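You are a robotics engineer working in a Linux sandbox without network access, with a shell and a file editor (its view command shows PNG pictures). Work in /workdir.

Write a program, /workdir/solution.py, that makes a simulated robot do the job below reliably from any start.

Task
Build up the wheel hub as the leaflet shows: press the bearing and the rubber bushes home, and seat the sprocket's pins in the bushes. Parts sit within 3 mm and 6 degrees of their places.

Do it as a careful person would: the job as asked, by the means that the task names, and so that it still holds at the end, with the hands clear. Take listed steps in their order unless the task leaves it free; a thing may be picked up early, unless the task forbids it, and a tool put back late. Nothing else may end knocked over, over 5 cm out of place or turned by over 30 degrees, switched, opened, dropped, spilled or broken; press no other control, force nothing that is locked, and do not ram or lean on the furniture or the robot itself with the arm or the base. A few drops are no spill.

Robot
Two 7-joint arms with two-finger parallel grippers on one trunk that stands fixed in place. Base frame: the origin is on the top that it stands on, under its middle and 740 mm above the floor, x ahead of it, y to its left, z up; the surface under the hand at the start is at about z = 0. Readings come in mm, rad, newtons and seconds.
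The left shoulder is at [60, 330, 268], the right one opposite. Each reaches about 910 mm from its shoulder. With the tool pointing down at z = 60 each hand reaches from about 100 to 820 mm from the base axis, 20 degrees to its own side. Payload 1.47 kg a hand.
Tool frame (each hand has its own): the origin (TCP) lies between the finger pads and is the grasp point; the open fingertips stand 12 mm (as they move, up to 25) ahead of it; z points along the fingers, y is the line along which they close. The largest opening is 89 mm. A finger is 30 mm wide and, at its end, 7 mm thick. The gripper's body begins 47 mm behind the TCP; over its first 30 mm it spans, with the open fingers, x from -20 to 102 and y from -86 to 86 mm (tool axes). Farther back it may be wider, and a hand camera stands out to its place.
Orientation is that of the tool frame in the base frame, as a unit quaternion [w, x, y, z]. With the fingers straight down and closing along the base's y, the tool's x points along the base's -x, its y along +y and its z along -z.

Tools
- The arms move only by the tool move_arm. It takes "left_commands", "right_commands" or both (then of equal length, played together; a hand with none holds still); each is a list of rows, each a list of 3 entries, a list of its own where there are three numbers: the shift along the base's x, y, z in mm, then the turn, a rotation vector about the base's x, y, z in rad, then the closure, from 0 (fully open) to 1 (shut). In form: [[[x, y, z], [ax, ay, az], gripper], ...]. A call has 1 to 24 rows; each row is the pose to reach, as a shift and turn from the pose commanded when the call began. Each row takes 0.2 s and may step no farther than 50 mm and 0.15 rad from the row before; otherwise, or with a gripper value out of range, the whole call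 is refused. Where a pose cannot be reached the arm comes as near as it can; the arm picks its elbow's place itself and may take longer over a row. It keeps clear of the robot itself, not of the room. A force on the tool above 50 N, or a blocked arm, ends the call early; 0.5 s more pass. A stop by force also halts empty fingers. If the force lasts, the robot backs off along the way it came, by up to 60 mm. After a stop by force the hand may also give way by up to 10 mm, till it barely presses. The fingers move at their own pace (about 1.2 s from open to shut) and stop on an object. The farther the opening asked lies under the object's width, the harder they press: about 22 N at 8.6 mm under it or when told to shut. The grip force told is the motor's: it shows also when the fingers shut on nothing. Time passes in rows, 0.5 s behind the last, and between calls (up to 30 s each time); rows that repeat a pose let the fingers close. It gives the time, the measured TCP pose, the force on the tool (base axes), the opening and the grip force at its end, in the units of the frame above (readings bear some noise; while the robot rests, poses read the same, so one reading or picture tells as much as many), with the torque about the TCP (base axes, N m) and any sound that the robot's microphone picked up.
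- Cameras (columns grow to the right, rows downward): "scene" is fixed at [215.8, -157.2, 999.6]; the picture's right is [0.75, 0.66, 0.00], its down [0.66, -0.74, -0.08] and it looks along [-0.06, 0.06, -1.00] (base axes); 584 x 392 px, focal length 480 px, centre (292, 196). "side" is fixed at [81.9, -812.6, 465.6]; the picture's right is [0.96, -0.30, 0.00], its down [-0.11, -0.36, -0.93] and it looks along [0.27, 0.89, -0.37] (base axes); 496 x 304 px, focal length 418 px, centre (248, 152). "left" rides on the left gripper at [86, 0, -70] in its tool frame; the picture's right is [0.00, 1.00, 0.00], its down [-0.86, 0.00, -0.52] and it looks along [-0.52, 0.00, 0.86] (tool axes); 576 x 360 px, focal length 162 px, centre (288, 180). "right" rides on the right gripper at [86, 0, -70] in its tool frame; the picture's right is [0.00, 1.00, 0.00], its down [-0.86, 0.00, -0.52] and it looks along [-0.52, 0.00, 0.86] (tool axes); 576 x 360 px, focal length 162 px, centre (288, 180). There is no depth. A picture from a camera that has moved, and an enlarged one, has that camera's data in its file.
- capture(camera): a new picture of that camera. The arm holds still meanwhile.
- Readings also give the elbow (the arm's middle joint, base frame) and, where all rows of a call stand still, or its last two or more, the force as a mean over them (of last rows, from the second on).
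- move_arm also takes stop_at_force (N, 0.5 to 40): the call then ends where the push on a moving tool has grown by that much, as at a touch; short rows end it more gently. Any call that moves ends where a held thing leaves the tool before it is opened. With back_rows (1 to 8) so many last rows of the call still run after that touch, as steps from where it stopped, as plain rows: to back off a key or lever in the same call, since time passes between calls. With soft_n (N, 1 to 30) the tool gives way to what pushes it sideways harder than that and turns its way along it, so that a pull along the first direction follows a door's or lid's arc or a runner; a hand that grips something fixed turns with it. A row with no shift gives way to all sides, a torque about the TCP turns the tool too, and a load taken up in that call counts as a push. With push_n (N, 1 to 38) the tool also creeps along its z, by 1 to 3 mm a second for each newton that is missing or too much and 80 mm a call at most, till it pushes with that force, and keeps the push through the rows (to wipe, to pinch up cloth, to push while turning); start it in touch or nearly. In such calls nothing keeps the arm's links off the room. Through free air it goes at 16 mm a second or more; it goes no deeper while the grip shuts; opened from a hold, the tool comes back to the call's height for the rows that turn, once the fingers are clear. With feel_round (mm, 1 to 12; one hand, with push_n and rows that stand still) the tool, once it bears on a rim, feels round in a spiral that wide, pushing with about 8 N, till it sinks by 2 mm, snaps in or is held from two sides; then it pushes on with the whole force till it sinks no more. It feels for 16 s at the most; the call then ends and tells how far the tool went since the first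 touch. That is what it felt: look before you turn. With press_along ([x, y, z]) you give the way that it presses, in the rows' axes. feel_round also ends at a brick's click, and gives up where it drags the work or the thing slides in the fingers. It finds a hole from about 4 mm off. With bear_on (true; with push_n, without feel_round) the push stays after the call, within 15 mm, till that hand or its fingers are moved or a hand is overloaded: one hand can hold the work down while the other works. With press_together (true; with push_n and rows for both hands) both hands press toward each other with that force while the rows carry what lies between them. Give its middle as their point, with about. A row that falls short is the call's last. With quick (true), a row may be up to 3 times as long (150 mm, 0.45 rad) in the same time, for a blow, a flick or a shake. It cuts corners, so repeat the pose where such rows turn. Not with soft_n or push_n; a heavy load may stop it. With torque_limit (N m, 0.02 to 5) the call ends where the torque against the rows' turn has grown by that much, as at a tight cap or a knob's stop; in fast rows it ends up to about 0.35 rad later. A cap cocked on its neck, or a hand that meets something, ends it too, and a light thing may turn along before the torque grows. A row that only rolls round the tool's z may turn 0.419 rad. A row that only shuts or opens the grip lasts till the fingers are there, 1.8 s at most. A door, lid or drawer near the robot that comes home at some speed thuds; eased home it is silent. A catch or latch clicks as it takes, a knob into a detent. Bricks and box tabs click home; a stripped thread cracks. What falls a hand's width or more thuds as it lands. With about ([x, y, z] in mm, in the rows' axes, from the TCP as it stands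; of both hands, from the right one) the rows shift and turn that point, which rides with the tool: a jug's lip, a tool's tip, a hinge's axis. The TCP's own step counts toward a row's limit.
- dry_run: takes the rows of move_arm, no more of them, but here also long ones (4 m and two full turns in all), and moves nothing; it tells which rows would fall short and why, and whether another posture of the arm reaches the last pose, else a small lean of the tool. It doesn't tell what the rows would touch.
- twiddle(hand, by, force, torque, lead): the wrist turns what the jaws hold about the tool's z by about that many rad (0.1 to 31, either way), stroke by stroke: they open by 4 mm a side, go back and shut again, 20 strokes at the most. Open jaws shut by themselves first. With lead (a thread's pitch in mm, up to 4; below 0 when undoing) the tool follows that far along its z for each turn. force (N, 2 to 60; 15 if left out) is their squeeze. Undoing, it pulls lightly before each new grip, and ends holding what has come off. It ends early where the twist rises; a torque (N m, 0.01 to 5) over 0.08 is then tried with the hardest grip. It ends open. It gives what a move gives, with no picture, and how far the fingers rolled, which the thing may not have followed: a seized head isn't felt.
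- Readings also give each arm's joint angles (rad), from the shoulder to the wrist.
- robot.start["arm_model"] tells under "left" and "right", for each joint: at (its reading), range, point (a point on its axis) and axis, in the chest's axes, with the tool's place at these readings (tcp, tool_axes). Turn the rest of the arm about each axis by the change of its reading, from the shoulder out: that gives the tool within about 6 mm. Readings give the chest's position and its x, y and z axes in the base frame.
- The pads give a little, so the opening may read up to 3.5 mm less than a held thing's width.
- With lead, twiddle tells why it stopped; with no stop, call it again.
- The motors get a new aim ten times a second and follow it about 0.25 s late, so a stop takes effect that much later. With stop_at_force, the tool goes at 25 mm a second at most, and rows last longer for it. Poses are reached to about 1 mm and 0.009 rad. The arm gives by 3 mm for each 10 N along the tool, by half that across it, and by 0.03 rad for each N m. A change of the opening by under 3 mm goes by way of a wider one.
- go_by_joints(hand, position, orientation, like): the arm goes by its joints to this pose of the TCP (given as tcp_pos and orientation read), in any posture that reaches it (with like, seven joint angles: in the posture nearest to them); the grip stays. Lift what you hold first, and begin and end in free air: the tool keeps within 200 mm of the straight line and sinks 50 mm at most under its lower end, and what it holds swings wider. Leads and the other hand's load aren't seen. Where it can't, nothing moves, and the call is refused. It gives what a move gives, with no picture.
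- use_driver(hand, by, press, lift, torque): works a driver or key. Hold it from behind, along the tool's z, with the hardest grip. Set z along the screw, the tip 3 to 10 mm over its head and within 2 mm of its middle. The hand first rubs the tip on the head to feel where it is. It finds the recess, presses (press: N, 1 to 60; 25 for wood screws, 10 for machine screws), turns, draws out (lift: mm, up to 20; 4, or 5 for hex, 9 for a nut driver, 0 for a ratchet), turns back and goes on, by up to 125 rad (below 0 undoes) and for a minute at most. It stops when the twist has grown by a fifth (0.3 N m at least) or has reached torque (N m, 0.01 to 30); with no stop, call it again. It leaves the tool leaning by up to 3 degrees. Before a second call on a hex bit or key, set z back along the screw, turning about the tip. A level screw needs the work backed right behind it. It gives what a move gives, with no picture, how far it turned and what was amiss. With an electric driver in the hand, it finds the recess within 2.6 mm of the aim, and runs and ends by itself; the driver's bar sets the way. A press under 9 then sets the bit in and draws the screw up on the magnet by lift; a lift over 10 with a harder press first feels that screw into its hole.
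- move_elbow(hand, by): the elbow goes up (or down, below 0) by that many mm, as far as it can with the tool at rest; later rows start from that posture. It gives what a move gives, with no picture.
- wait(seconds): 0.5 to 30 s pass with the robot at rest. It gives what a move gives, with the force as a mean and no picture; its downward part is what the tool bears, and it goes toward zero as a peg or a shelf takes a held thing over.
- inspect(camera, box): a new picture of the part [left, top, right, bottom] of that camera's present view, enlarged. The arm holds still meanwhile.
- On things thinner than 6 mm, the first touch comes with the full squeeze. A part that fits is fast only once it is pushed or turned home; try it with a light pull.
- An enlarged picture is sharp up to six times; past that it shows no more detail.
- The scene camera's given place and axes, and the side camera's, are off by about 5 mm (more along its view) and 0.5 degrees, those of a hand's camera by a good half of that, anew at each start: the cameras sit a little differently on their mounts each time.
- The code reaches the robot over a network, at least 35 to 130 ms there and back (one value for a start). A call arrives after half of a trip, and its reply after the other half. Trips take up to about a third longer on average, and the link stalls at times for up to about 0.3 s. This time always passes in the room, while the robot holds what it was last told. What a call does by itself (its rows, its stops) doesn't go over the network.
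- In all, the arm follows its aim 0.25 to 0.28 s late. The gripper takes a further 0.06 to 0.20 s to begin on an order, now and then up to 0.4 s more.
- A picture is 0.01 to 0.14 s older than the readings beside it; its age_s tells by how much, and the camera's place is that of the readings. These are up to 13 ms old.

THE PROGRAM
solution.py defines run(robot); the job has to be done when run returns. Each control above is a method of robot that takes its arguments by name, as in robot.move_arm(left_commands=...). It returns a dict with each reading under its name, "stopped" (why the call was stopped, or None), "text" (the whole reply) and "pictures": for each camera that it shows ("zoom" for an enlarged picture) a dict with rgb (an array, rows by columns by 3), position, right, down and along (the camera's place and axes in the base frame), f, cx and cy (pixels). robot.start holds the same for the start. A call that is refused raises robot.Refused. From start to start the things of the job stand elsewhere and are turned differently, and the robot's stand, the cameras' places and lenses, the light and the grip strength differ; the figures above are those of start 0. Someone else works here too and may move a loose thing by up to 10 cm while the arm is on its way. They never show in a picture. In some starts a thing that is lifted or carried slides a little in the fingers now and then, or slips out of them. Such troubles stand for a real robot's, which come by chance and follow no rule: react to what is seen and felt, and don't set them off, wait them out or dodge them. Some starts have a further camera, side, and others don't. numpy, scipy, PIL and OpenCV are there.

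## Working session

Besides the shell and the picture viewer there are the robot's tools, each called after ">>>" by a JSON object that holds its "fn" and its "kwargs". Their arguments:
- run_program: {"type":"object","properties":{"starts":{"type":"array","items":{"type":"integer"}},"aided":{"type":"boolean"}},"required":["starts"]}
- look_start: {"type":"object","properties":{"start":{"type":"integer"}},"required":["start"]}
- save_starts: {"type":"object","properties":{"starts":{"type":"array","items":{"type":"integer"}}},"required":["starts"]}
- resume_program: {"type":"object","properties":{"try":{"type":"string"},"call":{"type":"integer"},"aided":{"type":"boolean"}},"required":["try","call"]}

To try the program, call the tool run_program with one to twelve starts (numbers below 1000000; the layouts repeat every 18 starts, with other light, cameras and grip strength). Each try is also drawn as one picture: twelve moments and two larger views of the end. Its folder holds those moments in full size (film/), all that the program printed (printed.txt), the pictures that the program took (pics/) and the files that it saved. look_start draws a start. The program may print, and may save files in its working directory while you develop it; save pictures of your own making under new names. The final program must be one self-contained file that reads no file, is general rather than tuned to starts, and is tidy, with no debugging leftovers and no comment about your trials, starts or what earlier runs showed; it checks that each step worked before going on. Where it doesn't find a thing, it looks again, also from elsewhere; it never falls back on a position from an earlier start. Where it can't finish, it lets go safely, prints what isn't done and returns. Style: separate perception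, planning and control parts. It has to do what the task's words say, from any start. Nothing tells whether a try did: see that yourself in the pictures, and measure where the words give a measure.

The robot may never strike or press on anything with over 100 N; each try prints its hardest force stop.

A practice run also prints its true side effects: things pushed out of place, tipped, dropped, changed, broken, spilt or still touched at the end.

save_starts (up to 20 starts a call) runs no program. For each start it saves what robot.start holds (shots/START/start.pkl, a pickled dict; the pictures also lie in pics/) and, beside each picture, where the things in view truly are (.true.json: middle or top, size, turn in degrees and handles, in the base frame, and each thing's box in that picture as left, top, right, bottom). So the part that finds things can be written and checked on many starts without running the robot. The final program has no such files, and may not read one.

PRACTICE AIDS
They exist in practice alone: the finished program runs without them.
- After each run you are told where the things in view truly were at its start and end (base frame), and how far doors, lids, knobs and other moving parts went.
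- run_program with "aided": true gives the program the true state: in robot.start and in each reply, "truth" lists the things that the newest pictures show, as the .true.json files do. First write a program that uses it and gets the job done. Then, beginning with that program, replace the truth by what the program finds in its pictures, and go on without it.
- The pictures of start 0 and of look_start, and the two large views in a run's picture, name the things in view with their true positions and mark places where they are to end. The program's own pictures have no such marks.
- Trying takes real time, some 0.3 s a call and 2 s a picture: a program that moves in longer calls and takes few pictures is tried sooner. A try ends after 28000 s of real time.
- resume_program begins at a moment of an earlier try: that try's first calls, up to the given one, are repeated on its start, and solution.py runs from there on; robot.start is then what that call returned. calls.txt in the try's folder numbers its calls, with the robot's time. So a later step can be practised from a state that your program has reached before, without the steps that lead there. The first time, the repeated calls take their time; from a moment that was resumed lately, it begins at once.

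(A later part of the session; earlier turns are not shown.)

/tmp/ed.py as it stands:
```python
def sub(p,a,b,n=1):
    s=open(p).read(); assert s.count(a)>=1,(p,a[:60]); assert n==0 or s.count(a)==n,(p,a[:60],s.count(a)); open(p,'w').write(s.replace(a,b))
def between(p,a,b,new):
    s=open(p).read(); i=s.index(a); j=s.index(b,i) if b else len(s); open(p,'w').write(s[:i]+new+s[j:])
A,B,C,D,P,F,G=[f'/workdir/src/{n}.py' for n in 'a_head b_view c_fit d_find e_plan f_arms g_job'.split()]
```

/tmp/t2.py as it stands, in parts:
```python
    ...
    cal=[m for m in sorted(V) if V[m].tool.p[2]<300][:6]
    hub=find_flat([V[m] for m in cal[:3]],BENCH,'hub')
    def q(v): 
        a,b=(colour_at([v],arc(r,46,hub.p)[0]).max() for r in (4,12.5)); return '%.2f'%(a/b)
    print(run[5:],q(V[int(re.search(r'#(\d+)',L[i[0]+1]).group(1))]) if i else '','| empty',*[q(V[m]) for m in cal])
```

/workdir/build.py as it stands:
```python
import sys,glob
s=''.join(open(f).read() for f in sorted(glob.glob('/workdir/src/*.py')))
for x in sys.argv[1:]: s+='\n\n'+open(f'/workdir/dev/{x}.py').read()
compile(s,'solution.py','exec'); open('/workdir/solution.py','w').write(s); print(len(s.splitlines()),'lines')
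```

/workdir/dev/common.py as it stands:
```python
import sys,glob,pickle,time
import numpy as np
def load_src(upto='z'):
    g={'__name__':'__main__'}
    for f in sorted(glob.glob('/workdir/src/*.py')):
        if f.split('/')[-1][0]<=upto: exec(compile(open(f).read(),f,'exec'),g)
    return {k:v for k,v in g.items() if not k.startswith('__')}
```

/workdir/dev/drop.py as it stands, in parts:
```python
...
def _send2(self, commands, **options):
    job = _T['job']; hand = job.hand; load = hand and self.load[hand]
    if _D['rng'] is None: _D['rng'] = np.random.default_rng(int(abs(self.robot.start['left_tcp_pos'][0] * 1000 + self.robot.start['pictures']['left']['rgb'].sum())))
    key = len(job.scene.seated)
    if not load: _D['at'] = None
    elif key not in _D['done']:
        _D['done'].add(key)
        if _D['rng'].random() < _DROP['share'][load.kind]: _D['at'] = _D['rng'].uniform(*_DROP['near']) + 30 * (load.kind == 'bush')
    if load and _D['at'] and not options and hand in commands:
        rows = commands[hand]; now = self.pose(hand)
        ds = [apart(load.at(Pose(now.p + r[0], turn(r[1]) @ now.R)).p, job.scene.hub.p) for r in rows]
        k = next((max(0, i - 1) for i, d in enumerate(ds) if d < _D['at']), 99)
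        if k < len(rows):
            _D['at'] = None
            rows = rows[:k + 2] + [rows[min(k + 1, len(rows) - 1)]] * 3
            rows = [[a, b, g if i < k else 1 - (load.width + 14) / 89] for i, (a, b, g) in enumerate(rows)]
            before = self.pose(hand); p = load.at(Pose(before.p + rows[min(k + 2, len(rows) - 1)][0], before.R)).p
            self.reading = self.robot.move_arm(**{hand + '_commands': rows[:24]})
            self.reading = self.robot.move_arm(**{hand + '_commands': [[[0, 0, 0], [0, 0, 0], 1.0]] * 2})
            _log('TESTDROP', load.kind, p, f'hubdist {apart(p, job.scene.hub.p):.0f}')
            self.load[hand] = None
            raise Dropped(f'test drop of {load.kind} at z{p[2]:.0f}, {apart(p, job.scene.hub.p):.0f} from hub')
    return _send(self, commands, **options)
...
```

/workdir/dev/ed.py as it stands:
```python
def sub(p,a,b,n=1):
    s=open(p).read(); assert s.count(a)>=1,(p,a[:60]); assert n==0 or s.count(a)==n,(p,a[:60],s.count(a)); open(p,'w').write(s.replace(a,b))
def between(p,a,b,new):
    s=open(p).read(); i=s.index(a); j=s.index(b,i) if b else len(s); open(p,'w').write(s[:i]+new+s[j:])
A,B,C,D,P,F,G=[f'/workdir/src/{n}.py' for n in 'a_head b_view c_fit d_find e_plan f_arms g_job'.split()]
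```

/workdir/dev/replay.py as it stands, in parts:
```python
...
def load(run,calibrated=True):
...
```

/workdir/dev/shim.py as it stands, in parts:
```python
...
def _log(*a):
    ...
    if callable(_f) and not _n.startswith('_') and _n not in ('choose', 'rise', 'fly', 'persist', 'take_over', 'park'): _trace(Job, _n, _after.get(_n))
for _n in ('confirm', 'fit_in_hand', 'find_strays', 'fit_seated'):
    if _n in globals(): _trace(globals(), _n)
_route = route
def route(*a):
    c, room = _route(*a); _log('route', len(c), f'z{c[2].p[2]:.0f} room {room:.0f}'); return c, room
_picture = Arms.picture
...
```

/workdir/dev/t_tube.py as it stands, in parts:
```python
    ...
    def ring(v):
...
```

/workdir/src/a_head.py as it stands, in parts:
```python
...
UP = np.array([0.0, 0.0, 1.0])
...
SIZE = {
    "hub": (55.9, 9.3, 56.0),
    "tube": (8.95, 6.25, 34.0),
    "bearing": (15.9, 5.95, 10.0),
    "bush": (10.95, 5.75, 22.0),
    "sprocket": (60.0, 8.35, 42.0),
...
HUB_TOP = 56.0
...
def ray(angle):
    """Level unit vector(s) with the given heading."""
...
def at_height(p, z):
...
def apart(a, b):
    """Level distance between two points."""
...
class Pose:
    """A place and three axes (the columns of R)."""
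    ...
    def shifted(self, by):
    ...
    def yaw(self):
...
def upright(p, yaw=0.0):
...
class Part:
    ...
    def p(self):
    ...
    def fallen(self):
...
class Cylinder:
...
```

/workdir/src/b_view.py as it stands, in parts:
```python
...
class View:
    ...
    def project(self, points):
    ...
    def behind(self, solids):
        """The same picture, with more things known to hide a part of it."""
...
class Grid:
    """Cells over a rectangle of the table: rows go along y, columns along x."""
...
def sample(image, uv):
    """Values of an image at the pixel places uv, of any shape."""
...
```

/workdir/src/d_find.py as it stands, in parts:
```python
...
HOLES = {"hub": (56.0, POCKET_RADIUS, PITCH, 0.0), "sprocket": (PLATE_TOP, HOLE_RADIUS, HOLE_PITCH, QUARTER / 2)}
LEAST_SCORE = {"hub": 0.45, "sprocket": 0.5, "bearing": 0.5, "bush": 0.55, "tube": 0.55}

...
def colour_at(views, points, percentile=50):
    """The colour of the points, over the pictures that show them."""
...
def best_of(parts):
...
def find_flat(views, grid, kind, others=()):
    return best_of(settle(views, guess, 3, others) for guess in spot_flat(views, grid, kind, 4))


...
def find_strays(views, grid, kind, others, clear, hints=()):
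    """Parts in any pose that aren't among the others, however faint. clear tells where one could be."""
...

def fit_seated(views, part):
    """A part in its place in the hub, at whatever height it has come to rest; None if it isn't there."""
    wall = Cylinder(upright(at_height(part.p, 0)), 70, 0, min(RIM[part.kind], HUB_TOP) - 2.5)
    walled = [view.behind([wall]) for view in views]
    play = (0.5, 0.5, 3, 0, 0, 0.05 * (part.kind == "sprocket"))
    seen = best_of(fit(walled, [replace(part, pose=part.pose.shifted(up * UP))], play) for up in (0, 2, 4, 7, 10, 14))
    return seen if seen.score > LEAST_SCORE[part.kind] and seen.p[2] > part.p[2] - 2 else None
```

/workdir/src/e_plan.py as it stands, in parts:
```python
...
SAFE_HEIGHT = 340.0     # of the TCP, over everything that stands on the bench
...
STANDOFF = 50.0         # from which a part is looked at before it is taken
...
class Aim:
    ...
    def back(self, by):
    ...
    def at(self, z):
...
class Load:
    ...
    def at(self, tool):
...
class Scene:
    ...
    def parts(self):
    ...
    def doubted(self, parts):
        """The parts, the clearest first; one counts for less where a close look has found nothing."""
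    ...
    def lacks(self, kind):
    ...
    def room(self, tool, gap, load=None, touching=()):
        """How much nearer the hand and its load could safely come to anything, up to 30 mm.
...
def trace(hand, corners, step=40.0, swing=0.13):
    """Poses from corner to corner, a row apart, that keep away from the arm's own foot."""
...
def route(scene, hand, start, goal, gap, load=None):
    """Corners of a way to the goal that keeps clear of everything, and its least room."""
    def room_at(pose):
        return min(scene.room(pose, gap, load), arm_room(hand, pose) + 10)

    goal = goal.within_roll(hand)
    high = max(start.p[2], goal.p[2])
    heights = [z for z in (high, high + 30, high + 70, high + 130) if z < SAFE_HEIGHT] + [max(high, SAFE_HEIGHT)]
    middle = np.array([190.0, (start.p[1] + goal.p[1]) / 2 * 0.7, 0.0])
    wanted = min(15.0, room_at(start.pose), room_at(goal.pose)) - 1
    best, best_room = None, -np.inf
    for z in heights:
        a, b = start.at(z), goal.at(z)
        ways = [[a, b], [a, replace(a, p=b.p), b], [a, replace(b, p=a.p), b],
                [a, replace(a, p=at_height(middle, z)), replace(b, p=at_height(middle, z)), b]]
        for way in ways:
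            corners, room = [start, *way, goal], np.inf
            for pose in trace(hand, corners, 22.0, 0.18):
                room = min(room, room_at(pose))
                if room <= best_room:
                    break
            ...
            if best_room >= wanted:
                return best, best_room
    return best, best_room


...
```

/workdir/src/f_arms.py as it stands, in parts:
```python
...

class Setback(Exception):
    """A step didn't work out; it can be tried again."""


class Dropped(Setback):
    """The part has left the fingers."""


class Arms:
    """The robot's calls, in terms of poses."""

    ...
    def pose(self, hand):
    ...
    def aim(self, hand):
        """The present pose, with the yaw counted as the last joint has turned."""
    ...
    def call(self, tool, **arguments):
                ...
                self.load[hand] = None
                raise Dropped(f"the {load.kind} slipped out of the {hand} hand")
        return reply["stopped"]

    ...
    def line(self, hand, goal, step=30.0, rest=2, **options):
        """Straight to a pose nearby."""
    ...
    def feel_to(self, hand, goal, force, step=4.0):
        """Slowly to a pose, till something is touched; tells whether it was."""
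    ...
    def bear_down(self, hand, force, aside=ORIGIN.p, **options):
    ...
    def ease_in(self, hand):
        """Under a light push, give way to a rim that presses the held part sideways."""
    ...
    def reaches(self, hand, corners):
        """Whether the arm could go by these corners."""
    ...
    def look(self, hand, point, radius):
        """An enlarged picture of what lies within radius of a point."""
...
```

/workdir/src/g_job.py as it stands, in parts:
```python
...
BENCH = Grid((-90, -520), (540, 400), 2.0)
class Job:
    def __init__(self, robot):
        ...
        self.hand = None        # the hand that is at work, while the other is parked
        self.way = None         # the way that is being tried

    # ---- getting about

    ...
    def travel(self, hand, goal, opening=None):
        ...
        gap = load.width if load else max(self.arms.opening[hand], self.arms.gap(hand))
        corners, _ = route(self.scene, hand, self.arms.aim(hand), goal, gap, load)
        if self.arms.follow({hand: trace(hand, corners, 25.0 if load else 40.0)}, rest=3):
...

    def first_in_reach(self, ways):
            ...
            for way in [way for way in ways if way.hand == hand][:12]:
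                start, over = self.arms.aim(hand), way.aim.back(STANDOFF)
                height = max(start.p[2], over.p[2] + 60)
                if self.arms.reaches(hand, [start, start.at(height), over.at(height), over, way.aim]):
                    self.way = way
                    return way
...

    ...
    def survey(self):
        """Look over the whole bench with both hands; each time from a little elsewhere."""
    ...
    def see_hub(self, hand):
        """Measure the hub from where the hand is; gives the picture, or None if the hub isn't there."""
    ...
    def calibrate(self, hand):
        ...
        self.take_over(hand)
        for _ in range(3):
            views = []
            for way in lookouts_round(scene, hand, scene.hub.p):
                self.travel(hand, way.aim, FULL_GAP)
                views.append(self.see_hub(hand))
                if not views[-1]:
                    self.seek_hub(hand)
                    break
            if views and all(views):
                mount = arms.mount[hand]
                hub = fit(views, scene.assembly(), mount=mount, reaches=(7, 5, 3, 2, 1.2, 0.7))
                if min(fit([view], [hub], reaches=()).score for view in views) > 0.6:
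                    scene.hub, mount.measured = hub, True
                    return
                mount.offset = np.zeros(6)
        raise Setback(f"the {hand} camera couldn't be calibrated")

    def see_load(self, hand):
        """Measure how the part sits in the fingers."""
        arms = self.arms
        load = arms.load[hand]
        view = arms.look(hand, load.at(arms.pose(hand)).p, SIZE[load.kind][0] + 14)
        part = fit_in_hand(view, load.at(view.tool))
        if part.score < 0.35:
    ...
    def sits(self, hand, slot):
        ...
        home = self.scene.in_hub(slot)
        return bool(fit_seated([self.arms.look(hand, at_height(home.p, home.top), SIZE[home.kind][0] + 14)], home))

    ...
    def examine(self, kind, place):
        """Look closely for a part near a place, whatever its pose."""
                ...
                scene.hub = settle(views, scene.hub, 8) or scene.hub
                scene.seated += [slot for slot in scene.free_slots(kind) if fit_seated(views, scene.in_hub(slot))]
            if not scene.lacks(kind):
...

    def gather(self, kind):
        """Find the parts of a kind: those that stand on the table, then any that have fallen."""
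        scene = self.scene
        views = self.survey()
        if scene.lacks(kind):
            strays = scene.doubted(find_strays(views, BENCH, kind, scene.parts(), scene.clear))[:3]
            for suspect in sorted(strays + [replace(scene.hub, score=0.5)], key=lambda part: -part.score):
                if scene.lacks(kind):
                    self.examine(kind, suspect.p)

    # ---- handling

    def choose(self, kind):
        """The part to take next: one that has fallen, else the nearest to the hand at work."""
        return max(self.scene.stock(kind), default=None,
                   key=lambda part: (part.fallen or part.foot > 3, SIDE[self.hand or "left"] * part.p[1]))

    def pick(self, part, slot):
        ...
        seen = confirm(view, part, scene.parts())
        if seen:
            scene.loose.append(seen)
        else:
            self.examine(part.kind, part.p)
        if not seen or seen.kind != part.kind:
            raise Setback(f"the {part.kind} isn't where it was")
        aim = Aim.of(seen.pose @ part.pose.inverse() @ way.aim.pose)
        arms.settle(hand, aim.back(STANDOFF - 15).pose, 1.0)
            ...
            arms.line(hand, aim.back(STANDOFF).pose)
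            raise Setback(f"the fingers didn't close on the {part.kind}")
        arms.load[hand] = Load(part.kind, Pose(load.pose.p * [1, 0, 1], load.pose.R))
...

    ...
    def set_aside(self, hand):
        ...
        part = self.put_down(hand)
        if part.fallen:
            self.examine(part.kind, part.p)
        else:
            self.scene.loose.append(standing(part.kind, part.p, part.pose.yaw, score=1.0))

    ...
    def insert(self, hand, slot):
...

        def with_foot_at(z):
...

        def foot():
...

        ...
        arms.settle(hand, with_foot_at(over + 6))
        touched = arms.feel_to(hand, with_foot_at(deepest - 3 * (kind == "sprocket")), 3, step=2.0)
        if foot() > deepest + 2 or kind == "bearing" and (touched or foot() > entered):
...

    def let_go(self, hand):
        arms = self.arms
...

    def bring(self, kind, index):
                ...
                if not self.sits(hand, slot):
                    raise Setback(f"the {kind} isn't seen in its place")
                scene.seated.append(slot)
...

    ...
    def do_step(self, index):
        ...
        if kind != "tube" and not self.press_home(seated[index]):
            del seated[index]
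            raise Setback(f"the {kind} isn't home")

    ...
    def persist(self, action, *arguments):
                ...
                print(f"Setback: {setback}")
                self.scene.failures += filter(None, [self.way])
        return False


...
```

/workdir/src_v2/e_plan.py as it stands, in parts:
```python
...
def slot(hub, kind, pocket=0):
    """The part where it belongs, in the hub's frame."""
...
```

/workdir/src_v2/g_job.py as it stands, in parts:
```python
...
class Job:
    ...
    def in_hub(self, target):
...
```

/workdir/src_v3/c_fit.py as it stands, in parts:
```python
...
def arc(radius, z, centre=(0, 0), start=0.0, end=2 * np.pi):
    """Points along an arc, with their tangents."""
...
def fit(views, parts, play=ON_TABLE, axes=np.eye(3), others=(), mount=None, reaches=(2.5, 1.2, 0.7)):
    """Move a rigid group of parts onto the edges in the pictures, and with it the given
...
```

View /workdir/tmp/a.png

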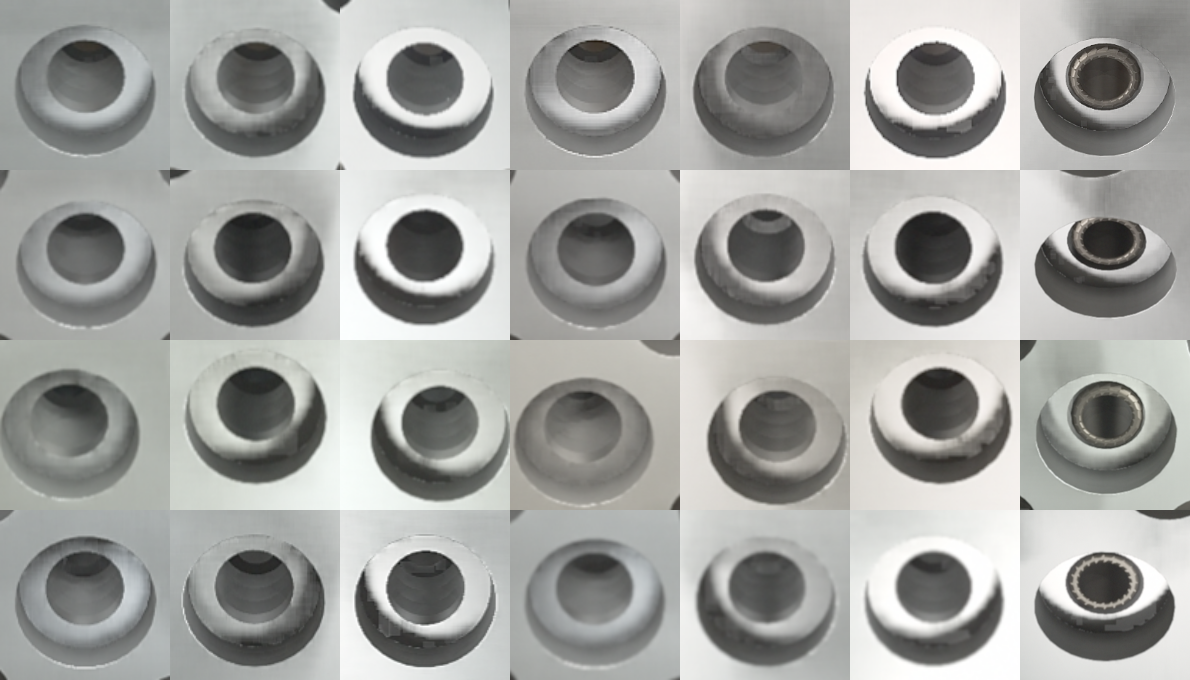

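```bash
cd /workdir && python3 - <<'EOF'
s=open('/tmp/t2.py').read()
s=s.replace("a,b=(colour_at([v],arc(r,46,hub.p)[0]).max() for r in (4,12.5)); return '%.2f'%(a/b)",
"around=ray(np.arange(36)*np.pi/18); t=[sample(v.tone,v.project(at_height(hub.p,46)+r*around)).mean(-1) for r in (5,6.7,7.4)]; return '%.2f'%np.median(np.maximum(t[1],t[2])-t[0])")
s=s.replace("hub=find_flat([V[m] for m in cal[:3]],BENCH,'hub')","hub=find_flat([V[m] for m in cal[:3]],Grid((80,-260),(340,40),2.0),'hub')")
open('/tmp/t2.py','w').write(s)
EOF
python3 /tmp/t2.py
```

```text
011_start1 0.52 | empty -0.02 0.10 -0.01 0.00 0.08 0.08
011_start2 0.13 | empty -0.02 0.07 0.07 -0.05 0.04 0.06
011_start3 0.85 | empty 0.03 0.06 0.12 0.03 0.11 0.08
011_start4  | empty -0.02 0.05 0.07 0.01 0.13 0.10
011_start5 0.68 | empty 0.02 0.09 0.04 0.03 0.12 0.03
011_start6 1.17 | empty 0.02 0.11 0.05 0.06 0.07 0.05
014_start0 1.27 | empty 0.01 0.05 0.05 0.01 0.07 0.03
014_start8 0.77 | empty -0.01 0.08 0.08 0.00 0.08 0.13
015_start10 0.34 | empty 0.03 0.12 0.07 0.03 0.03 0.08
015_start11 1.38 | empty 0.01 0.13 0.07 0.01 0.11 0.12
015_start12 0.71 | empty 0.03 0.08 0.05 0.02 0.11 0.05
015_start14 1.18 | empty -0.05 0.10 0.06 -0.01 0.04 0.06
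015_start15 0.59 | empty -0.01 0.06 0.06 -0.03 0.05 0.07
015_start9 1.34 | empty 0.02 0.10 0.08 -0.02 0.06 0.02
```

```bash
cd /workdir && cat > /tmp/e4.py <<'EOF'
from ed import *
sub(D,'"sprocket": 0.5, "bearing": 0.5, "bush": 0.55, "tube": 0.55}','"sprocket": 0.52, "bearing": 0.62, "bush": 0.58, "tube": 0.55}')
between(D,"def fit_seated(",None,'''def tube_face(view, tube):
    """How much lighter the tube's end face shows than its bore; the hub's empty bore has no such ring."""
    middle, around = at_height(tube.p, tube.top), ray(np.arange(36) * np.pi / 18)
    bore, *face = (sample(view.tone, view.project(middle + radius * around)).mean(-1) for radius in (5.0, 6.7, 7.4))
    return np.median(np.max(face, 0) - bore)


def is_seated(views, part):
    """Whether the part is in its place in the hub, at whatever height it has come to rest."""
    if part.kind == "tube":
        return any(tube_face(view, part) > 0.22 for view in views)
    wall = Cylinder(upright(at_height(part.p, 0)), 70, 0, HUB_TOP - 2.5)
    walled = [view.behind([wall]) for view in views]
    play = (0.5, 0.5, 3, 0, 0, 0.05 * (part.kind == "sprocket"))
    seen = best_of(fit(walled, [replace(part, pose=part.pose.shifted(up * UP))], play) for up in (0, 2, 4, 7, 10, 14))
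    return seen.score > 0.62 and seen.p[2] > part.p[2] - 2
''')
sub(G,"return bool(fit_seated([self.arms.look(hand, at_height(home.p, home.top), SIZE[home.kind][0] + 14)], home))","return is_seated([self.arms.look(hand, at_height(home.p, home.top), SIZE[home.kind][0] + 14)], home)")
sub(G,"if fit_seated(views,","if is_seated(views,")
between(F,"class Setback(","class Arms:",'''class Setback(Exception):
    """A step didn't work out; it can be tried again. If it has lost a part, place tells about where."""

    def __init__(self, reason, place=None):
        super().__init__(reason)
        self.place = place


''')
sub(F,'raise Dropped(f"the {load.kind} slipped out of the {hand} hand")','raise Setback(f"the {load.kind} slipped out of the {hand} hand", load.at(self.pose(hand)).p)')
sub(G,"        self.way = None         # the way that is being tried\n","        self.way = None         # the way that is being tried\n        self.clue = None        # where a part was lost\n")
between(G,"    def gather(","    # ---- handling",'''    def gather(self, kind):
        """Find the parts of a kind: where one was lost, then those that stand on the table, then any that have fallen."""
        scene, clue, self.clue = self.scene, self.clue, None
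        if clue is not None:
            self.examine(kind, clue)
            if not scene.lacks(kind):
                return
        views = self.survey()
        if scene.lacks(kind):
            strays = scene.doubted(find_strays(views, BENCH, kind, scene.parts(), scene.clear))[:3]
            for suspect in sorted(strays + [replace(scene.hub, score=0.5)], key=lambda part: -part.score):
                if scene.lacks(kind):
                    self.examine(kind, suspect.p)

''')
sub(G,'''        if seen:
            scene.loose.append(seen)
        else:
            self.examine(part.kind, part.p)
        if not seen or seen.kind != part.kind:
            raise Setback(f"the {part.kind} isn't where it was")
''','''        if not seen:
            raise Setback(f"the {part.kind} isn't where it was", part.p)
        scene.loose.append(seen)
        if seen.kind != part.kind:
            raise Setback(f"what was taken for a {part.kind} is a {seen.kind}")
''')
sub(G,'''raise Setback(f"the fingers didn't close on the {part.kind}")''','''raise Setback(f"the fingers didn't close on the {part.kind}", part.p)''')
sub(G,'''        if part.fallen:
            self.examine(part.kind, part.p)
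        else:''','''        if part.fallen:
            self.clue = part.p
        else:''')
sub(G,'''raise Setback(f"the {kind} isn't seen in its place")''','''raise Setback(f"the {kind} isn't seen in its place", scene.in_hub(slot).p)''')
sub(G,'''            del seated[index]
            raise Setback(f"the {kind} isn't home")''','''            raise Setback(f"the {kind} isn't home", self.scene.in_hub(seated.pop(index)).p)''')
sub(G,"                self.scene.failures += filter(None, [self.way])\n","                self.scene.failures += filter(None, [self.way])\n                self.clue = setback.place\n")
between(G,"        touched = arms.feel_to(hand, with_foot_at(deepest - 3","    def let_go(",'''        for _ in range(3):
            goal = arms.pose(hand).shifted((deepest - 3 * (kind == "sprocket") - foot()) * UP)
            touched = arms.feel_to(hand, goal, 3, step=2.0)
            if foot() < entered and not (touched and kind == "bearing"):
                break
            arms.ease_in(hand)
            if foot() < entered:
                break
        else:
            arms.bear_down(hand, 4, feel_round=3)
        if foot() > entered or not (touched if kind == "sprocket" else self.in_line(hand, slot)):
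            arms.line(hand, arms.pose(hand).shifted((over + 28 - foot()) * UP), 10.0)
            raise Setback(f"the {kind} didn't go in")

    def in_line(self, hand, slot):
        """Whether a picture shows the held part straight in its place."""
        if not self.see_hub(hand):
            return False
        self.see_load(hand)
        part = self.arms.load[hand].at(self.arms.pose(hand))
        return apart(self.scene.in_hub(slot).p, part.p) < 3 and (part.kind != "bearing" or part.pose.lean < 0.07)

''')
# routes
sub(P,"    high = max(start.p[2], goal.p[2])\n","    high = max(min(start.p[2], SAFE_HEIGHT), goal.p[2])\n")
sub(G,'''                start, over = self.arms.aim(hand), way.aim.back(STANDOFF)
                height = max(start.p[2], over.p[2] + 60)
                if self.arms.reaches(hand, [start, start.at(height), over.at(height), over, way.aim]):
''','''                corners = route(self.scene, hand, self.arms.aim(hand), way.aim.back(STANDOFF), way.gap, self.arms.load[hand])
                if self.arms.reaches(hand, [*corners, way.aim]):
''')
sub(G,"        corners, _ = route(","        corners = route(")
sub(P,'"""Corners of a way to the goal that keeps clear of everything, and its least room."""','"""Corners of a way to the goal that keeps clear of everything."""')
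sub(P,"                return best, best_room\n    return best, best_room","                return best\n    return best")
EOF
python3 /tmp/e4.py && python3 - <<'EOF'
s=open('dev/shim.py').read()
s=s.replace("'fit_seated'","'is_seated'")
s=s.replace("c, room = _route(*a); _log('route', len(c), f'z{c[2].p[2]:.0f} room {room:.0f}'); return c, room","c = _route(*a); _log('route', len(c), f'z{c[2].p[2]:.0f}'); return c")
open('dev/shim.py','w').write(s)
s=open('dev/drop.py').read()
s=s.replace("raise Dropped(f'test drop of {load.kind} at z{p[2]:.0f}, {apart(p, job.scene.hub.p):.0f} from hub')","raise Setback(f'test drop of {load.kind} at z{p[2]:.0f}, {apart(p, job.scene.hub.p):.0f} from hub', load.at(self.pose(hand)).p)")
open('dev/drop.py','w').write(s)
EOF
sed -n '/def insert/,/def let_go/p' src/g_job.py; grep -n "Dropped" src/*; python3 build.py shim drop
```

```text
    def insert(self, hand, slot):
        """Lower the held part into its place as far as the fingers allow."""
        arms, scene = self.arms, self.scene
        load, home = arms.load[hand], scene.in_hub(slot)
        kind = load.kind
        lined_up = line_up(arms.pose(hand), load, home)

        def with_foot_at(z):
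            return lined_up.shifted((z - home.foot) * UP)

        def foot():
            return load.at(arms.pose(hand)).foot

        deepest = max(home.foot, HUB_TOP + 1.5 - load.overhang(lined_up))
        entered = min(RIM[kind] - 1.5, max(deepest + 2.5, RIM[kind] - 6))
        over = max(RIM[kind], HUB_TOP)
        arms.settle(hand, with_foot_at(over + 6))
        for _ in range(3):
            goal = arms.pose(hand).shifted((deepest - 3 * (kind == "sprocket") - foot()) * UP)
            touched = arms.feel_to(hand, goal, 3, step=2.0)
            if foot() < entered and not (touched and kind == "bearing"):
                break
            arms.ease_in(hand)
            if foot() < entered:
                break
        else:
            arms.bear_down(hand, 4, feel_round=3)
        if foot() > entered or not (touched if kind == "sprocket" else self.in_line(hand, slot)):
            arms.line(hand, arms.pose(hand).shifted((over + 28 - foot()) * UP), 10.0)
            raise Setback(f"the {kind} didn't go in")

    def in_line(self, hand, slot):
        """Whether a picture shows the held part straight in its place."""
        if not self.see_hub(hand):
            return False
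        self.see_load(hand)
        part = self.arms.load[hand].at(self.arms.pose(hand))
        return apart(self.scene.in_hub(slot).p, part.p) < 3 and (part.kind != "bearing" or part.pose.lean < 0.07)

    def let_go(self, hand):
2078 lines
```

```bash
cd /workdir && cat > /tmp/e5.py <<'EOF'
from ed import *
sub(G,'''        for _ in range(3):
            goal = arms.pose(hand).shifted((deepest - 3 * (kind == "sprocket") - foot()) * UP)
            touched''','''        goal = with_foot_at(deepest - 3 * (kind == "sprocket"))
        for _ in range(3):
            touched''')
sub(G,'''            if foot() < entered:
                break
        else:''','''            if foot() < entered:
                break
            goal = Pose(at_height(arms.pose(hand).p, goal.p[2]), goal.R)
        else:''')
sub(G,'''        """Whether a picture shows the held part straight in its place."""
        if not self.see_hub(hand):
            return False
        self.see_load(hand)
        part = self.arms.load[hand].at(self.arms.pose(hand))
        return apart(self.scene.in_hub(slot).p, part.p) < 3 and (part.kind != "bearing" or part.pose.lean < 0.07)
''','''        """Whether pictures show the hub's hole round the held part, and the bearing not cocked in it."""
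        if not self.see_hub(hand):
            return False
        if slot.kind == "bearing":
            self.see_load(hand)
        part = self.arms.load[hand].at(self.arms.pose(hand))
        return apart(self.scene.in_hub(slot).p, part.p) < 3 and part.pose.lean < 0.07
''')
EOF
python3 /tmp/e5.py; python3 build.py shim drop
```

```text
2080 lines
```

>>> {"fn": "run_program", "kwargs": {"starts": [19,20,21,23], "aided": true}}

```text
start 19: the program ran to its end; ended at 697 s after 380 calls; force stops 0; side effects: none; picture: runs/016_start19/film.png
truly, at the start (base frame, mm): wheel hub middle [217.0, -44.0, 28.0], turned 0.0 degrees; spacer tube middle [329.0, -105.0, 17.0], turned -128.0 degrees; sprocket middle [283.0, -230.0, 21.0], turned 26.0 degrees; wheel bearing middle [182.0, 162.0, 5.0], turned -153.0 degrees; rubber bush middle [113.0, 64.0, 11.0], turned 150.0 degrees; rubber bush middle [388.0, 98.0, 11.0], turned -42.0 degrees; rubber bush middle [400.0, 32.0, 11.0], turned -41.0 degrees; rubber bush middle [316.0, 36.0, 11.0], turned 123.0 degrees; wheel hub leaflet middle [567.0, 14.0, 133.0], turned -84.0 degrees; rusty spring middle [415.0, 285.0, 59.0], turned -90.0 degrees; blue shroud middle [330.0, 285.0, 39.0], turned -90.0 degrees; new spring middle [385.0, 370.0, 59.0], turned -90.0 degrees; top eye middle [245.0, 300.0, 21.0], turned -90.0 degrees; spring guide middle [310.0, 370.0, 9.0], turned -90.0 degrees; brass float middle [235.0, -415.0, 18.0], turned -90.0 degrees; new bump stop middle [245.0, 380.0, 10.0], turned -90.0 degrees
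truly, at the end (base frame, mm): wheel hub middle [216.0, -43.0, 28.0], turned 0.0 degrees; spacer tube middle [217.0, -43.0, 29.0], turned -49.0 degrees; sprocket middle [216.0, -43.0, 68.0], turned 90.0 degrees; wheel bearing middle [216.0, -43.0, 51.0], turned -127.0 degrees; rubber bush middle [243.0, -70.0, 51.0], turned 144.0 degrees; rubber bush middle [243.0, -16.0, 51.0], turned -39.0 degrees; rubber bush middle [189.0, -16.0, 51.0], turned 61.0 degrees; rubber bush middle [189.0, -70.0, 51.0], turned 119.0 degrees; carburettor leaflet middle [464.0, -540.0, 133.0], turned -90.0 degrees; carburettor body middle [209.0, -540.0, 38.0], turned -90.0 degrees; wheel hub leaflet middle [567.0, 14.0, 133.0], turned -84.0 degrees; brass float middle [235.0, -415.0, 18.0], turned -90.0 degrees
Setback: test drop of tube at z101, 85 from hub
Setback: neither hand can take the tube
Setback: test drop of bearing at z89, 0 from hub
Setback: test drop of bush at z95, 61 from hub
Setback: test drop of sprocket at z111, 91 from hub
The hub is built up.

start 20: the program ran to its end; ended at 566 s after 255 calls; force stops 0; side effects: none; picture: runs/016_start20/film.png
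truly, at the start (base frame, mm): wheel hub middle [227.0, -54.0, 28.0], turned -115.0 degrees; spacer tube middle [107.0, 179.0, 17.0], turned 160.0 degrees; sprocket middle [198.0, -255.0, 21.0], turned 65.0 degrees; wheel bearing middle [307.0, 121.0, 5.0], turned 61.0 degrees; rubber bush middle [246.0, 240.0, 11.0], turned 87.0 degrees; rubber bush middle [235.0, 145.0, 11.0], turned 73.0 degrees; rubber bush middle [297.0, 68.0, 11.0], turned -31.0 degrees; rubber bush middle [238.0, 82.0, 11.0], turned -75.0 degrees; wheel hub leaflet middle [554.0, -24.0, 133.0], turned -92.0 degrees; rusty spring middle [415.0, 285.0, 59.0], turned -90.0 degrees; blue shroud middle [330.0, 285.0, 39.0], turned -90.0 degrees; new spring middle [385.0, 370.0, 59.0], turned -90.0 degrees; brass float middle [235.0, -415.0, 18.0], turned -90.0 degrees; top eye middle [245.0, 300.0, 21.0], turned -90.0 degrees; carburettor leaflet middle [464.0, -540.0, 133.0], turned -90.0 degrees; spring guide middle [310.0, 370.0, 9.0], turned -90.0 degrees
truly, at the end (base frame, mm): wheel hub middle [227.0, -54.0, 28.0], turned -115.0 degrees; spacer tube middle [325.0, -164.0, 17.0], turned -83.0 degrees; sprocket middle [198.0, -255.0, 21.0], turned 65.0 degrees; wheel bearing middle [307.0, 121.0, 5.0], turned 61.0 degrees; rubber bush middle [246.0, 240.0, 11.0], turned 87.0 degrees; rubber bush middle [235.0, 145.0, 11.0], turned 73.0 degrees; rubber bush middle [297.0, 68.0, 11.0], turned -31.0 degrees; rubber bush middle [238.0, 82.0, 11.0], turned -75.0 degrees; wheel hub leaflet middle [554.0, -24.0, 133.0], turned -92.0 degrees; brass float middle [235.0, -415.0, 18.0], turned -90.0 degrees; scrap tray middle [325.0, 645.0, 15.0], turned -90.0 degrees; new spring middle [385.0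, 370.0, 59.0], turned -90.0 degrees; float chamber lid middle [150.0, -415.0, 17.0], turned -90.0 degrees
Setback: test drop of tube at z101, 99 from hub
Setback: the tube isn't seen in its place
Setback: no tube was found
Setback: the tube didn't go in
Setback: move_arm was refused: row 1 steps farther than a row can; nothing moved
Setback: move_arm was refused: row 1 steps farther than a row can; nothing moved
Setback: move_arm was refused: row 1 steps farther than a row can; nothing moved
Setback: move_arm was refused: row 1 steps farther than a row can; nothing moved
Not done: tube, bearing, bush, bush, bush, bush, sprocket

start 21: the program ran to its end; ended at 1995 s after 761 calls; force stops 0; side effects: none; picture: runs/016_start21/film.png
truly, at the start (base frame, mm): wheel hub middle [304.0, -90.0, 28.0], turned -67.0 degrees; spacer tube middle [211.0, 57.0, 17.0], turned 176.0 degrees; sprocket middle [227.0, -279.0, 21.0], turned 125.0 degrees; wheel bearing middle [262.0, 110.0, 5.0], turned 76.0 degrees; rubber bush middle [133.0, 80.0, 11.0], turned 66.0 degrees; rubber bush middle [175.0, -48.0, 11.0], turned 63.0 degrees; rubber bush middle [94.0, 233.0, 11.0], turned -139.0 degrees; rubber bush middle [393.0, 147.0, 11.0], turned 98.0 degrees; rusty spring middle [415.0, 285.0, 59.0], turned -90.0 degrees; blue shroud middle [330.0, 285.0, 39.0], turned -90.0 degrees; wheel hub leaflet middle [566.0, -26.0, 133.0], turned -88.0 degrees; new spring middle [385.0, 370.0, 59.0], turned -90.0 degrees; brass float middle [235.0, -415.0, 18.0], turned -90.0 degrees; top eye middle [245.0, 300.0, 21.0], turned -90.0 degrees; carburettor leaflet middle [464.0, -540.0, 133.0], turned -90.0 degrees; spring guide middle [310.0, 370.0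, 9.0], turned -90.0 degrees
truly, at the end (base frame, mm): wheel hub middle [304.0, -90.0, 28.0], turned -67.0 degrees; spacer tube middle [304.0, -90.0, 29.0], turned 157.0 degrees; sprocket middle [297.0, -159.0, 50.0], turned -174.0 degrees; wheel bearing middle [304.0, -90.0, 51.0], turned -60.0 degrees; rubber bush middle [289.0, -126.0, 51.0], turned 84.0 degrees; rubber bush middle [269.0, -76.0, 51.0], turned 125.0 degrees; rubber bush middle [318.0, -55.0, 51.0], turned -99.0 degrees; rubber bush middle [339.0, -105.0, 51.0], turned 132.0 degrees; carburettor leaflet middle [464.0, -540.0, 133.0], turned -90.0 degrees; carburettor body middle [209.0, -540.0, 38.0], turned -90.0 degrees; brass float middle [235.0, -415.0, 18.0], turned -90.0 degrees
Setback: the tube slipped out of the right hand
Setback: test drop of bearing at z89, 23 from hub
Setback: test drop of bush at z95, 62 from hub
Setback: the bush slipped out of the left hand
Setback: test drop of sprocket at z111, 43 from hub
Setback: no sprocket was found
Setback: no sprocket was found
Setback: the left arm fell short
Setback: no sprocket was found
Setback: no sprocket was found
Setback: no sprocket was found
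Setback: the left arm fell short
Not done: sprocket

start 23: the program ran to its end; ended at 3437 s after 1289 calls; force stops 0; side effects: none; picture: runs/016_start23/film.png
truly, at the start (base frame, mm): wheel hub middle [307.0, 33.0, 28.0], turned 25.0 degrees; spacer tube middle [423.0, 165.0, 17.0], turned -90.0 degrees; sprocket middle [309.0, -203.0, 21.0], turned 75.0 degrees; wheel bearing middle [149.0, -87.0, 5.0], turned -114.0 degrees; rubber bush middle [100.0, 21.0, 11.0], turned 24.0 degrees; rubber bush middle [151.0, -25.0, 11.0], turned -3.0 degrees; rubber bush middle [126.0, -143.0, 11.0], turned -60.0 degrees; rubber bush middle [396.0, 218.0, 11.0], turned 125.0 degrees; wheel hub leaflet middle [534.0, -74.0, 133.0], turned -89.0 degrees; rusty spring middle [415.0, 285.0, 59.0], turned -90.0 degrees; blue shroud middle [330.0, 285.0, 39.0], turned -90.0 degrees; carburettor leaflet middle [464.0, -540.0, 133.0], turned -90.0 degrees; new spring middle [385.0, 370.0, 59.0], turned -90.0 degrees; brass float middle [235.0, -415.0, 18.0], turned -90.0 degrees; top eye middle [245.0, 300.0, 21.0], turned -90.0 degrees; spring guide middle [310.0, 370.0, 9.0], turned -90.0 degrees
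truly, at the end (base frame, mm): wheel hub middle [308.0, 33.0, 28.0], turned 25.0 degrees; spacer tube middle [307.0, 33.0, 29.0], turned -106.0 degrees; sprocket middle [284.0, -31.0, 48.0], turned 127.0 degrees; wheel bearing middle [308.0, 33.0, 51.0], turned -120.0 degrees; rubber bush middle [272.0, 46.0, 51.0], turned 24.0 degrees; rubber bush middle [343.0, 21.0, 51.0], turned 158.0 degrees; rubber bush middle [295.0, -3.0, 51.0], turned -30.0 degrees; rubber bush middle [320.0, 69.0, 51.0], turned 122.0 degrees; scrap tray middle [325.0, 645.0, 15.0], turned -90.0 degrees; new spring middle [385.0, 370.0, 59.0], turned -90.0 degrees
Setback: test drop of bush at z95, 74 from hub
Setback: the bush couldn't be brought to the hub
Setback: the bush couldn't be brought to the hub
Setback: the bush isn't where it was
Setback: the bush couldn't be brought to the hub
Setback: the bush isn't where it was
Setback: the right arm fell short
Setback: test drop of sprocket at z111, 20 from hub
Setback: no sprocket was found
Setback: no sprocket was found
Setback: no sprocket was found
Setback: no sprocket was found
Setback: no sprocket was found
Setback: no sprocket was found
Setback: no sprocket was found
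Not done: sprocket
```

```bash
cd /workdir; cat > dev/tr.sh <<'EOF'
#!/bin/bash
# tr.sh RUN from,to [width] [exclude]: compact trace
sed -n "${2}p" runs/$1/trace.txt | grep -v "route\|inspect\|first_in\|travel\|move_elbow${4:+\\|$4}" | sed -E 's/ cpu[0-9.]+//; s/^ +/ /; s/stopped in row ([0-9]+) \((left|right) hand\): /S\1:/; s/the force on the tool changed.*/touch/; s/ j7 [-0-9.]+ el[-0-9,.]+//g; s/, .press_along.: \[0, 0, -1\]//; s/  +/ /g; s/stop_at_force/saf/; s/ yaw[0-9.]+ s/ s/g; s/\.0([],])/\1/g' | cut -c1-${3:-200}
EOF
chmod +x dev/tr.sh; grep -n "TESTDROP\|^  !!\|examine\|survey" runs/016_start20/trace.txt | cut -c1-110
```

```text
4:      survey
108:        TESTDROP tube [185.   35.5 101. ] hubdist 99
112:  !! Setback('test drop of tube at z101, 99 from hub')
116:      examine tube [185.1  36.6 100.8]
248:  !! Setback("the tube isn't seen in its place")
252:      examine tube [227.  -54.3  29. ]
273:      survey
304:      examine tube [231.4 -55.8  57.7]
325:      examine tube [ 195.9 -254.1   47. ]
342:      examine tube [226.9 -54.4  28. ]
364:  !! Setback('no tube was found')
368:      survey
399:      examine tube [267.5 -46.1  54.6]
420:      examine tube [246.2 -92.   52.8]
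487:  !! Setback("the tube didn't go in")
499:  !! Setback('move_arm was refused: row 1 steps farther than a row can; nothing moved')
511:  !! Setback('move_arm was refused: row 1 steps farther than a row can; nothing moved')
523:  !! Setback('move_arm was refused: row 1 steps farther than a row can; nothing moved')
535:  !! Setback('move_arm was refused: row 1 steps farther than a row can; nothing moved')
```

```bash
cd /workdir && dev/tr.sh 016_start20 116,248 190 "#.* t[0-9.]* [0-9]*  [lr]" | tail -n +1 | head -75
```

```text
 examine tube [185.1 36.6 100.8]
 look_round [185.1 36.6 100.8] 106.0
 #62 t123.3 go_by_joints right [0.243, -0.698, -0.682, 1.89, -0.431, 1.81, -0.623] [259.7, -589.5, 419.7] None
 -> 3 views 
 find_strays tube
 -> [<tube [186.9 -62.6 63. ] lean42.4 s0.34 true[150, 73, 8] tilt90>, <tube [218.1 -18. 70.4] lean15.0 s0.42 true[150, 73, 8] tilt90>, <tube [156.7 69.6 9.4] lean87.0 s0.46 true[150, 73, 8]
 look_round [149.8 73.2 8.7] 106.0
 -> 3 views 
 find_strays tube
 -> [<tube [149.8 73.3 8.4] lean89.7 s0.82 true[150, 73, 8] tilt90>, <tube [212.6 -13.9 61. ] lean43.9 s0.30 true[150, 73, 8] tilt90>, <tube [235.7 83.8 29. ] lean25.3 s0.26 true[150, 73, 8]
 pick <tube [149.8 73.3 8.4] lean89.7 s0.82 true[150, 73, 8] tilt90> <tube [0. 0. 1.] lean0.0 s0.00 true[150, 73, 8] tilt90>
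 -> Way(4.2 right Aim([158.2 68.8 31.3] -28 28) 36) 
 confirm View <tube [149.8 73.3 8.4] lean89.7 s0.82 true[150, 73, 8] tilt90>
 -> <tube [149.2 73.7 8.4] lean89.7 s0.84 true[150, 73, 8] tilt90> 
 #82 t191.3 10 {'saf': 6} r [157.6 68.8 31. ] F[ 0.2 -0.6 -0.1] gap36.3 
 hover right <tube [0. 0. 1.] lean0.0 s0.00 true[150, 73, 8] tilt90>
 -> False 
 set_aside right
 put_down right
 #86 dry right hand would fall short: row 7, 8, 9 (row 7: joint 7 at its end (1 is at the shoulder); short by 2.0 mm and 0.192 rad; another posture of the arm reaches the last pose)
 #87 dry right hand would fall short: row 4, 5, 6, 7 (row 4: the arm would meet the other arm; short by 0.0 mm and 0.244 rad; another posture of the arm reaches the last pose)
 #88 dry right hand would fall short: row 5, 6, 7, 8, 9 (row 5: the arm would meet the robot's body; short by 22.0 mm and 0.0 rad; another posture of the arm reaches the last pose)
 -> Way(11.7 right Aim([ 360.8 -188.2 26.9] -105 -62) 34) 
 #92 t209.1 7 {'saf': 4} r [ 360.3 -189. 29.9] F[ 0.4 -0.3 0.1] gap16.5 
 #93 t210.9 6 {'saf': 2.5} r [ 360.8 -187.6 25.3] F[0.6 0.8 1. ] gap16.5 
 -> <tube [ 355.1 -209.4 15.5] lean0.7 s0.00 true[150, 73, 8] tilt90> 
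 pick <tube [ 355.1 -209.4 17. ] lean0.0 s1.00 true[150, 73, 8] tilt90> <tube [0. 0. 1.] lean0.0 s0.00 true[150, 73, 8] tilt90>
 -> Way(0.2 right Aim([ 355.1 -209.4 46.7] -90 0) 40) 
 confirm View <tube [ 355.1 -209.4 17. ] lean0.0 s1.00 true[355, -209, 17] tilt180>
 -> <tube [ 354.7 -209.3 17. ] lean0.0 s0.90 true[355, -209, 17] tilt180> 
 #104 t233.3 10 {'saf': 6} r [ 354.2 -210.7 45.6] F[0. 0.2 0. ] gap39.8 
 hover right <tube [0. 0. 1.] lean0.0 s0.00 true[355, -209, 17] tilt180>
 -> Way(0.3 right Aim([227.3 -54.6 82.2] -45 0) 30) 
 see_hub right
 -> View <hub [227.2 -54.6 28. ] lean0.0 s0.96 true[227, -54, 28] tilt0 yaw20>
 see_load right
 fit_in_hand View <tube [225.4 -54.6 99.9] lean0.4 s0.00 true[225, -55, 100] tilt180>
 -> <tube [225.1 -54.6 99.9] lean0.4 s0.88 true[225, -55, 100] tilt180> 
 -> None inhand [-0.4 0.1 29.6]
 -> True 
 insert right <tube [0. 0. 1.] lean0.0 s0.00 true[225, -55, 100] tilt180>
 #116 t248.7 15 {'saf': 3} r [227.8 -55.2 86.5] F[ 0.3 0.9 -0.2] gap17.9 S14:touch
 in_line right <tube [0. 0. 1.] lean0.0 s0.00 true[225, -55, 100] tilt180>
 see_hub right
 -> View <hub [227. -54.3 28. ] lean0.0 s0.94 true[227, -54, 28] tilt0 yaw20>
 -> True 
 let_go right
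 sits right <tube [0. 0. 1.] lean0.0 s0.00 true[228, -55, 57] tilt180>
 is_seated <tube [227. -54.3 29. ] lean0.0 s0.00 true[225, -53, 55] tilt167>
 -> False 
 -> False 
 !! Setback("the tube isn't seen in its place")
 !! Setback("the tube isn't seen in its place")
```

```bash
cd /workdir && grep -n "is_seated\|fit_seated" runs/01[4-6]*/trace.txt | grep "tilt1[6-8][0-9]" | cut -c1-170 | head -20; dev/tr.sh 016_start20 '236,246;420,499' 200 | head -70
```

```text
runs/016_start20/trace.txt:244:      is_seated <tube [227.  -54.3  29. ] lean0.0 yaw20.7 s0.00 true[225.0, -53.0, 55.0] tilt167>
runs/016_start20/trace.txt:269:        is_seated <tube [227.2 -54.5  29. ] lean0.0 yaw20.7 s0.00 true[225.0, -53.0, 55.0] tilt167>
runs/016_start20/trace.txt:321:        is_seated <tube [227.2 -54.5  29. ] lean0.0 yaw20.7 s0.00 true[225.0, -53.0, 55.0] tilt167>
runs/016_start20/trace.txt:359:        is_seated <tube [227.1 -54.6  29. ] lean0.0 yaw20.7 s0.00 true[225.0, -53.0, 55.0] tilt167>
runs/016_start20/trace.txt:416:        is_seated <tube [227.1 -54.4  29. ] lean0.0 yaw20.5 s0.00 true[225.0, -53.0, 55.0] tilt167>
runs/016_start20/trace.txt:440:        is_seated <tube [227.  -54.4  29. ] lean0.0 yaw20.6 s0.00 true[225.0, -53.0, 55.0] tilt167>
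runs/016_start21/trace.txt:222:        is_seated <bearing [303.8 -90.2  51. ] lean0.0 yaw68.1 s0.00 true[274.0, 22.0, 5.0] tilt180>
runs/016_start21/trace.txt:345:      is_seated <bearing [303.6 -90.4  51. ] lean0.0 yaw68.2 s0.00 true[304.0, -90.0, 56.0] tilt170>
runs/016_start21/trace.txt:362:      is_seated <bearing [303.6 -90.4  51. ] lean0.0 yaw68.2 s0.00 true[304.0, -90.0, 51.0] tilt180>
runs/016_start21/trace.txt:770:      is_seated <bush [318.2 -55.5  51. ] lean0.0 yaw67.8 s0.00 true[319.0, -55.0, 59.0] tilt179>
runs/016_start21/trace.txt:793:      is_seated <bush [318.2 -55.5  51. ] lean0.0 yaw67.8 s0.00 true[319.0, -55.0, 59.0] tilt179>sed: -e expression #1, char 8: unknown command: ';'
```

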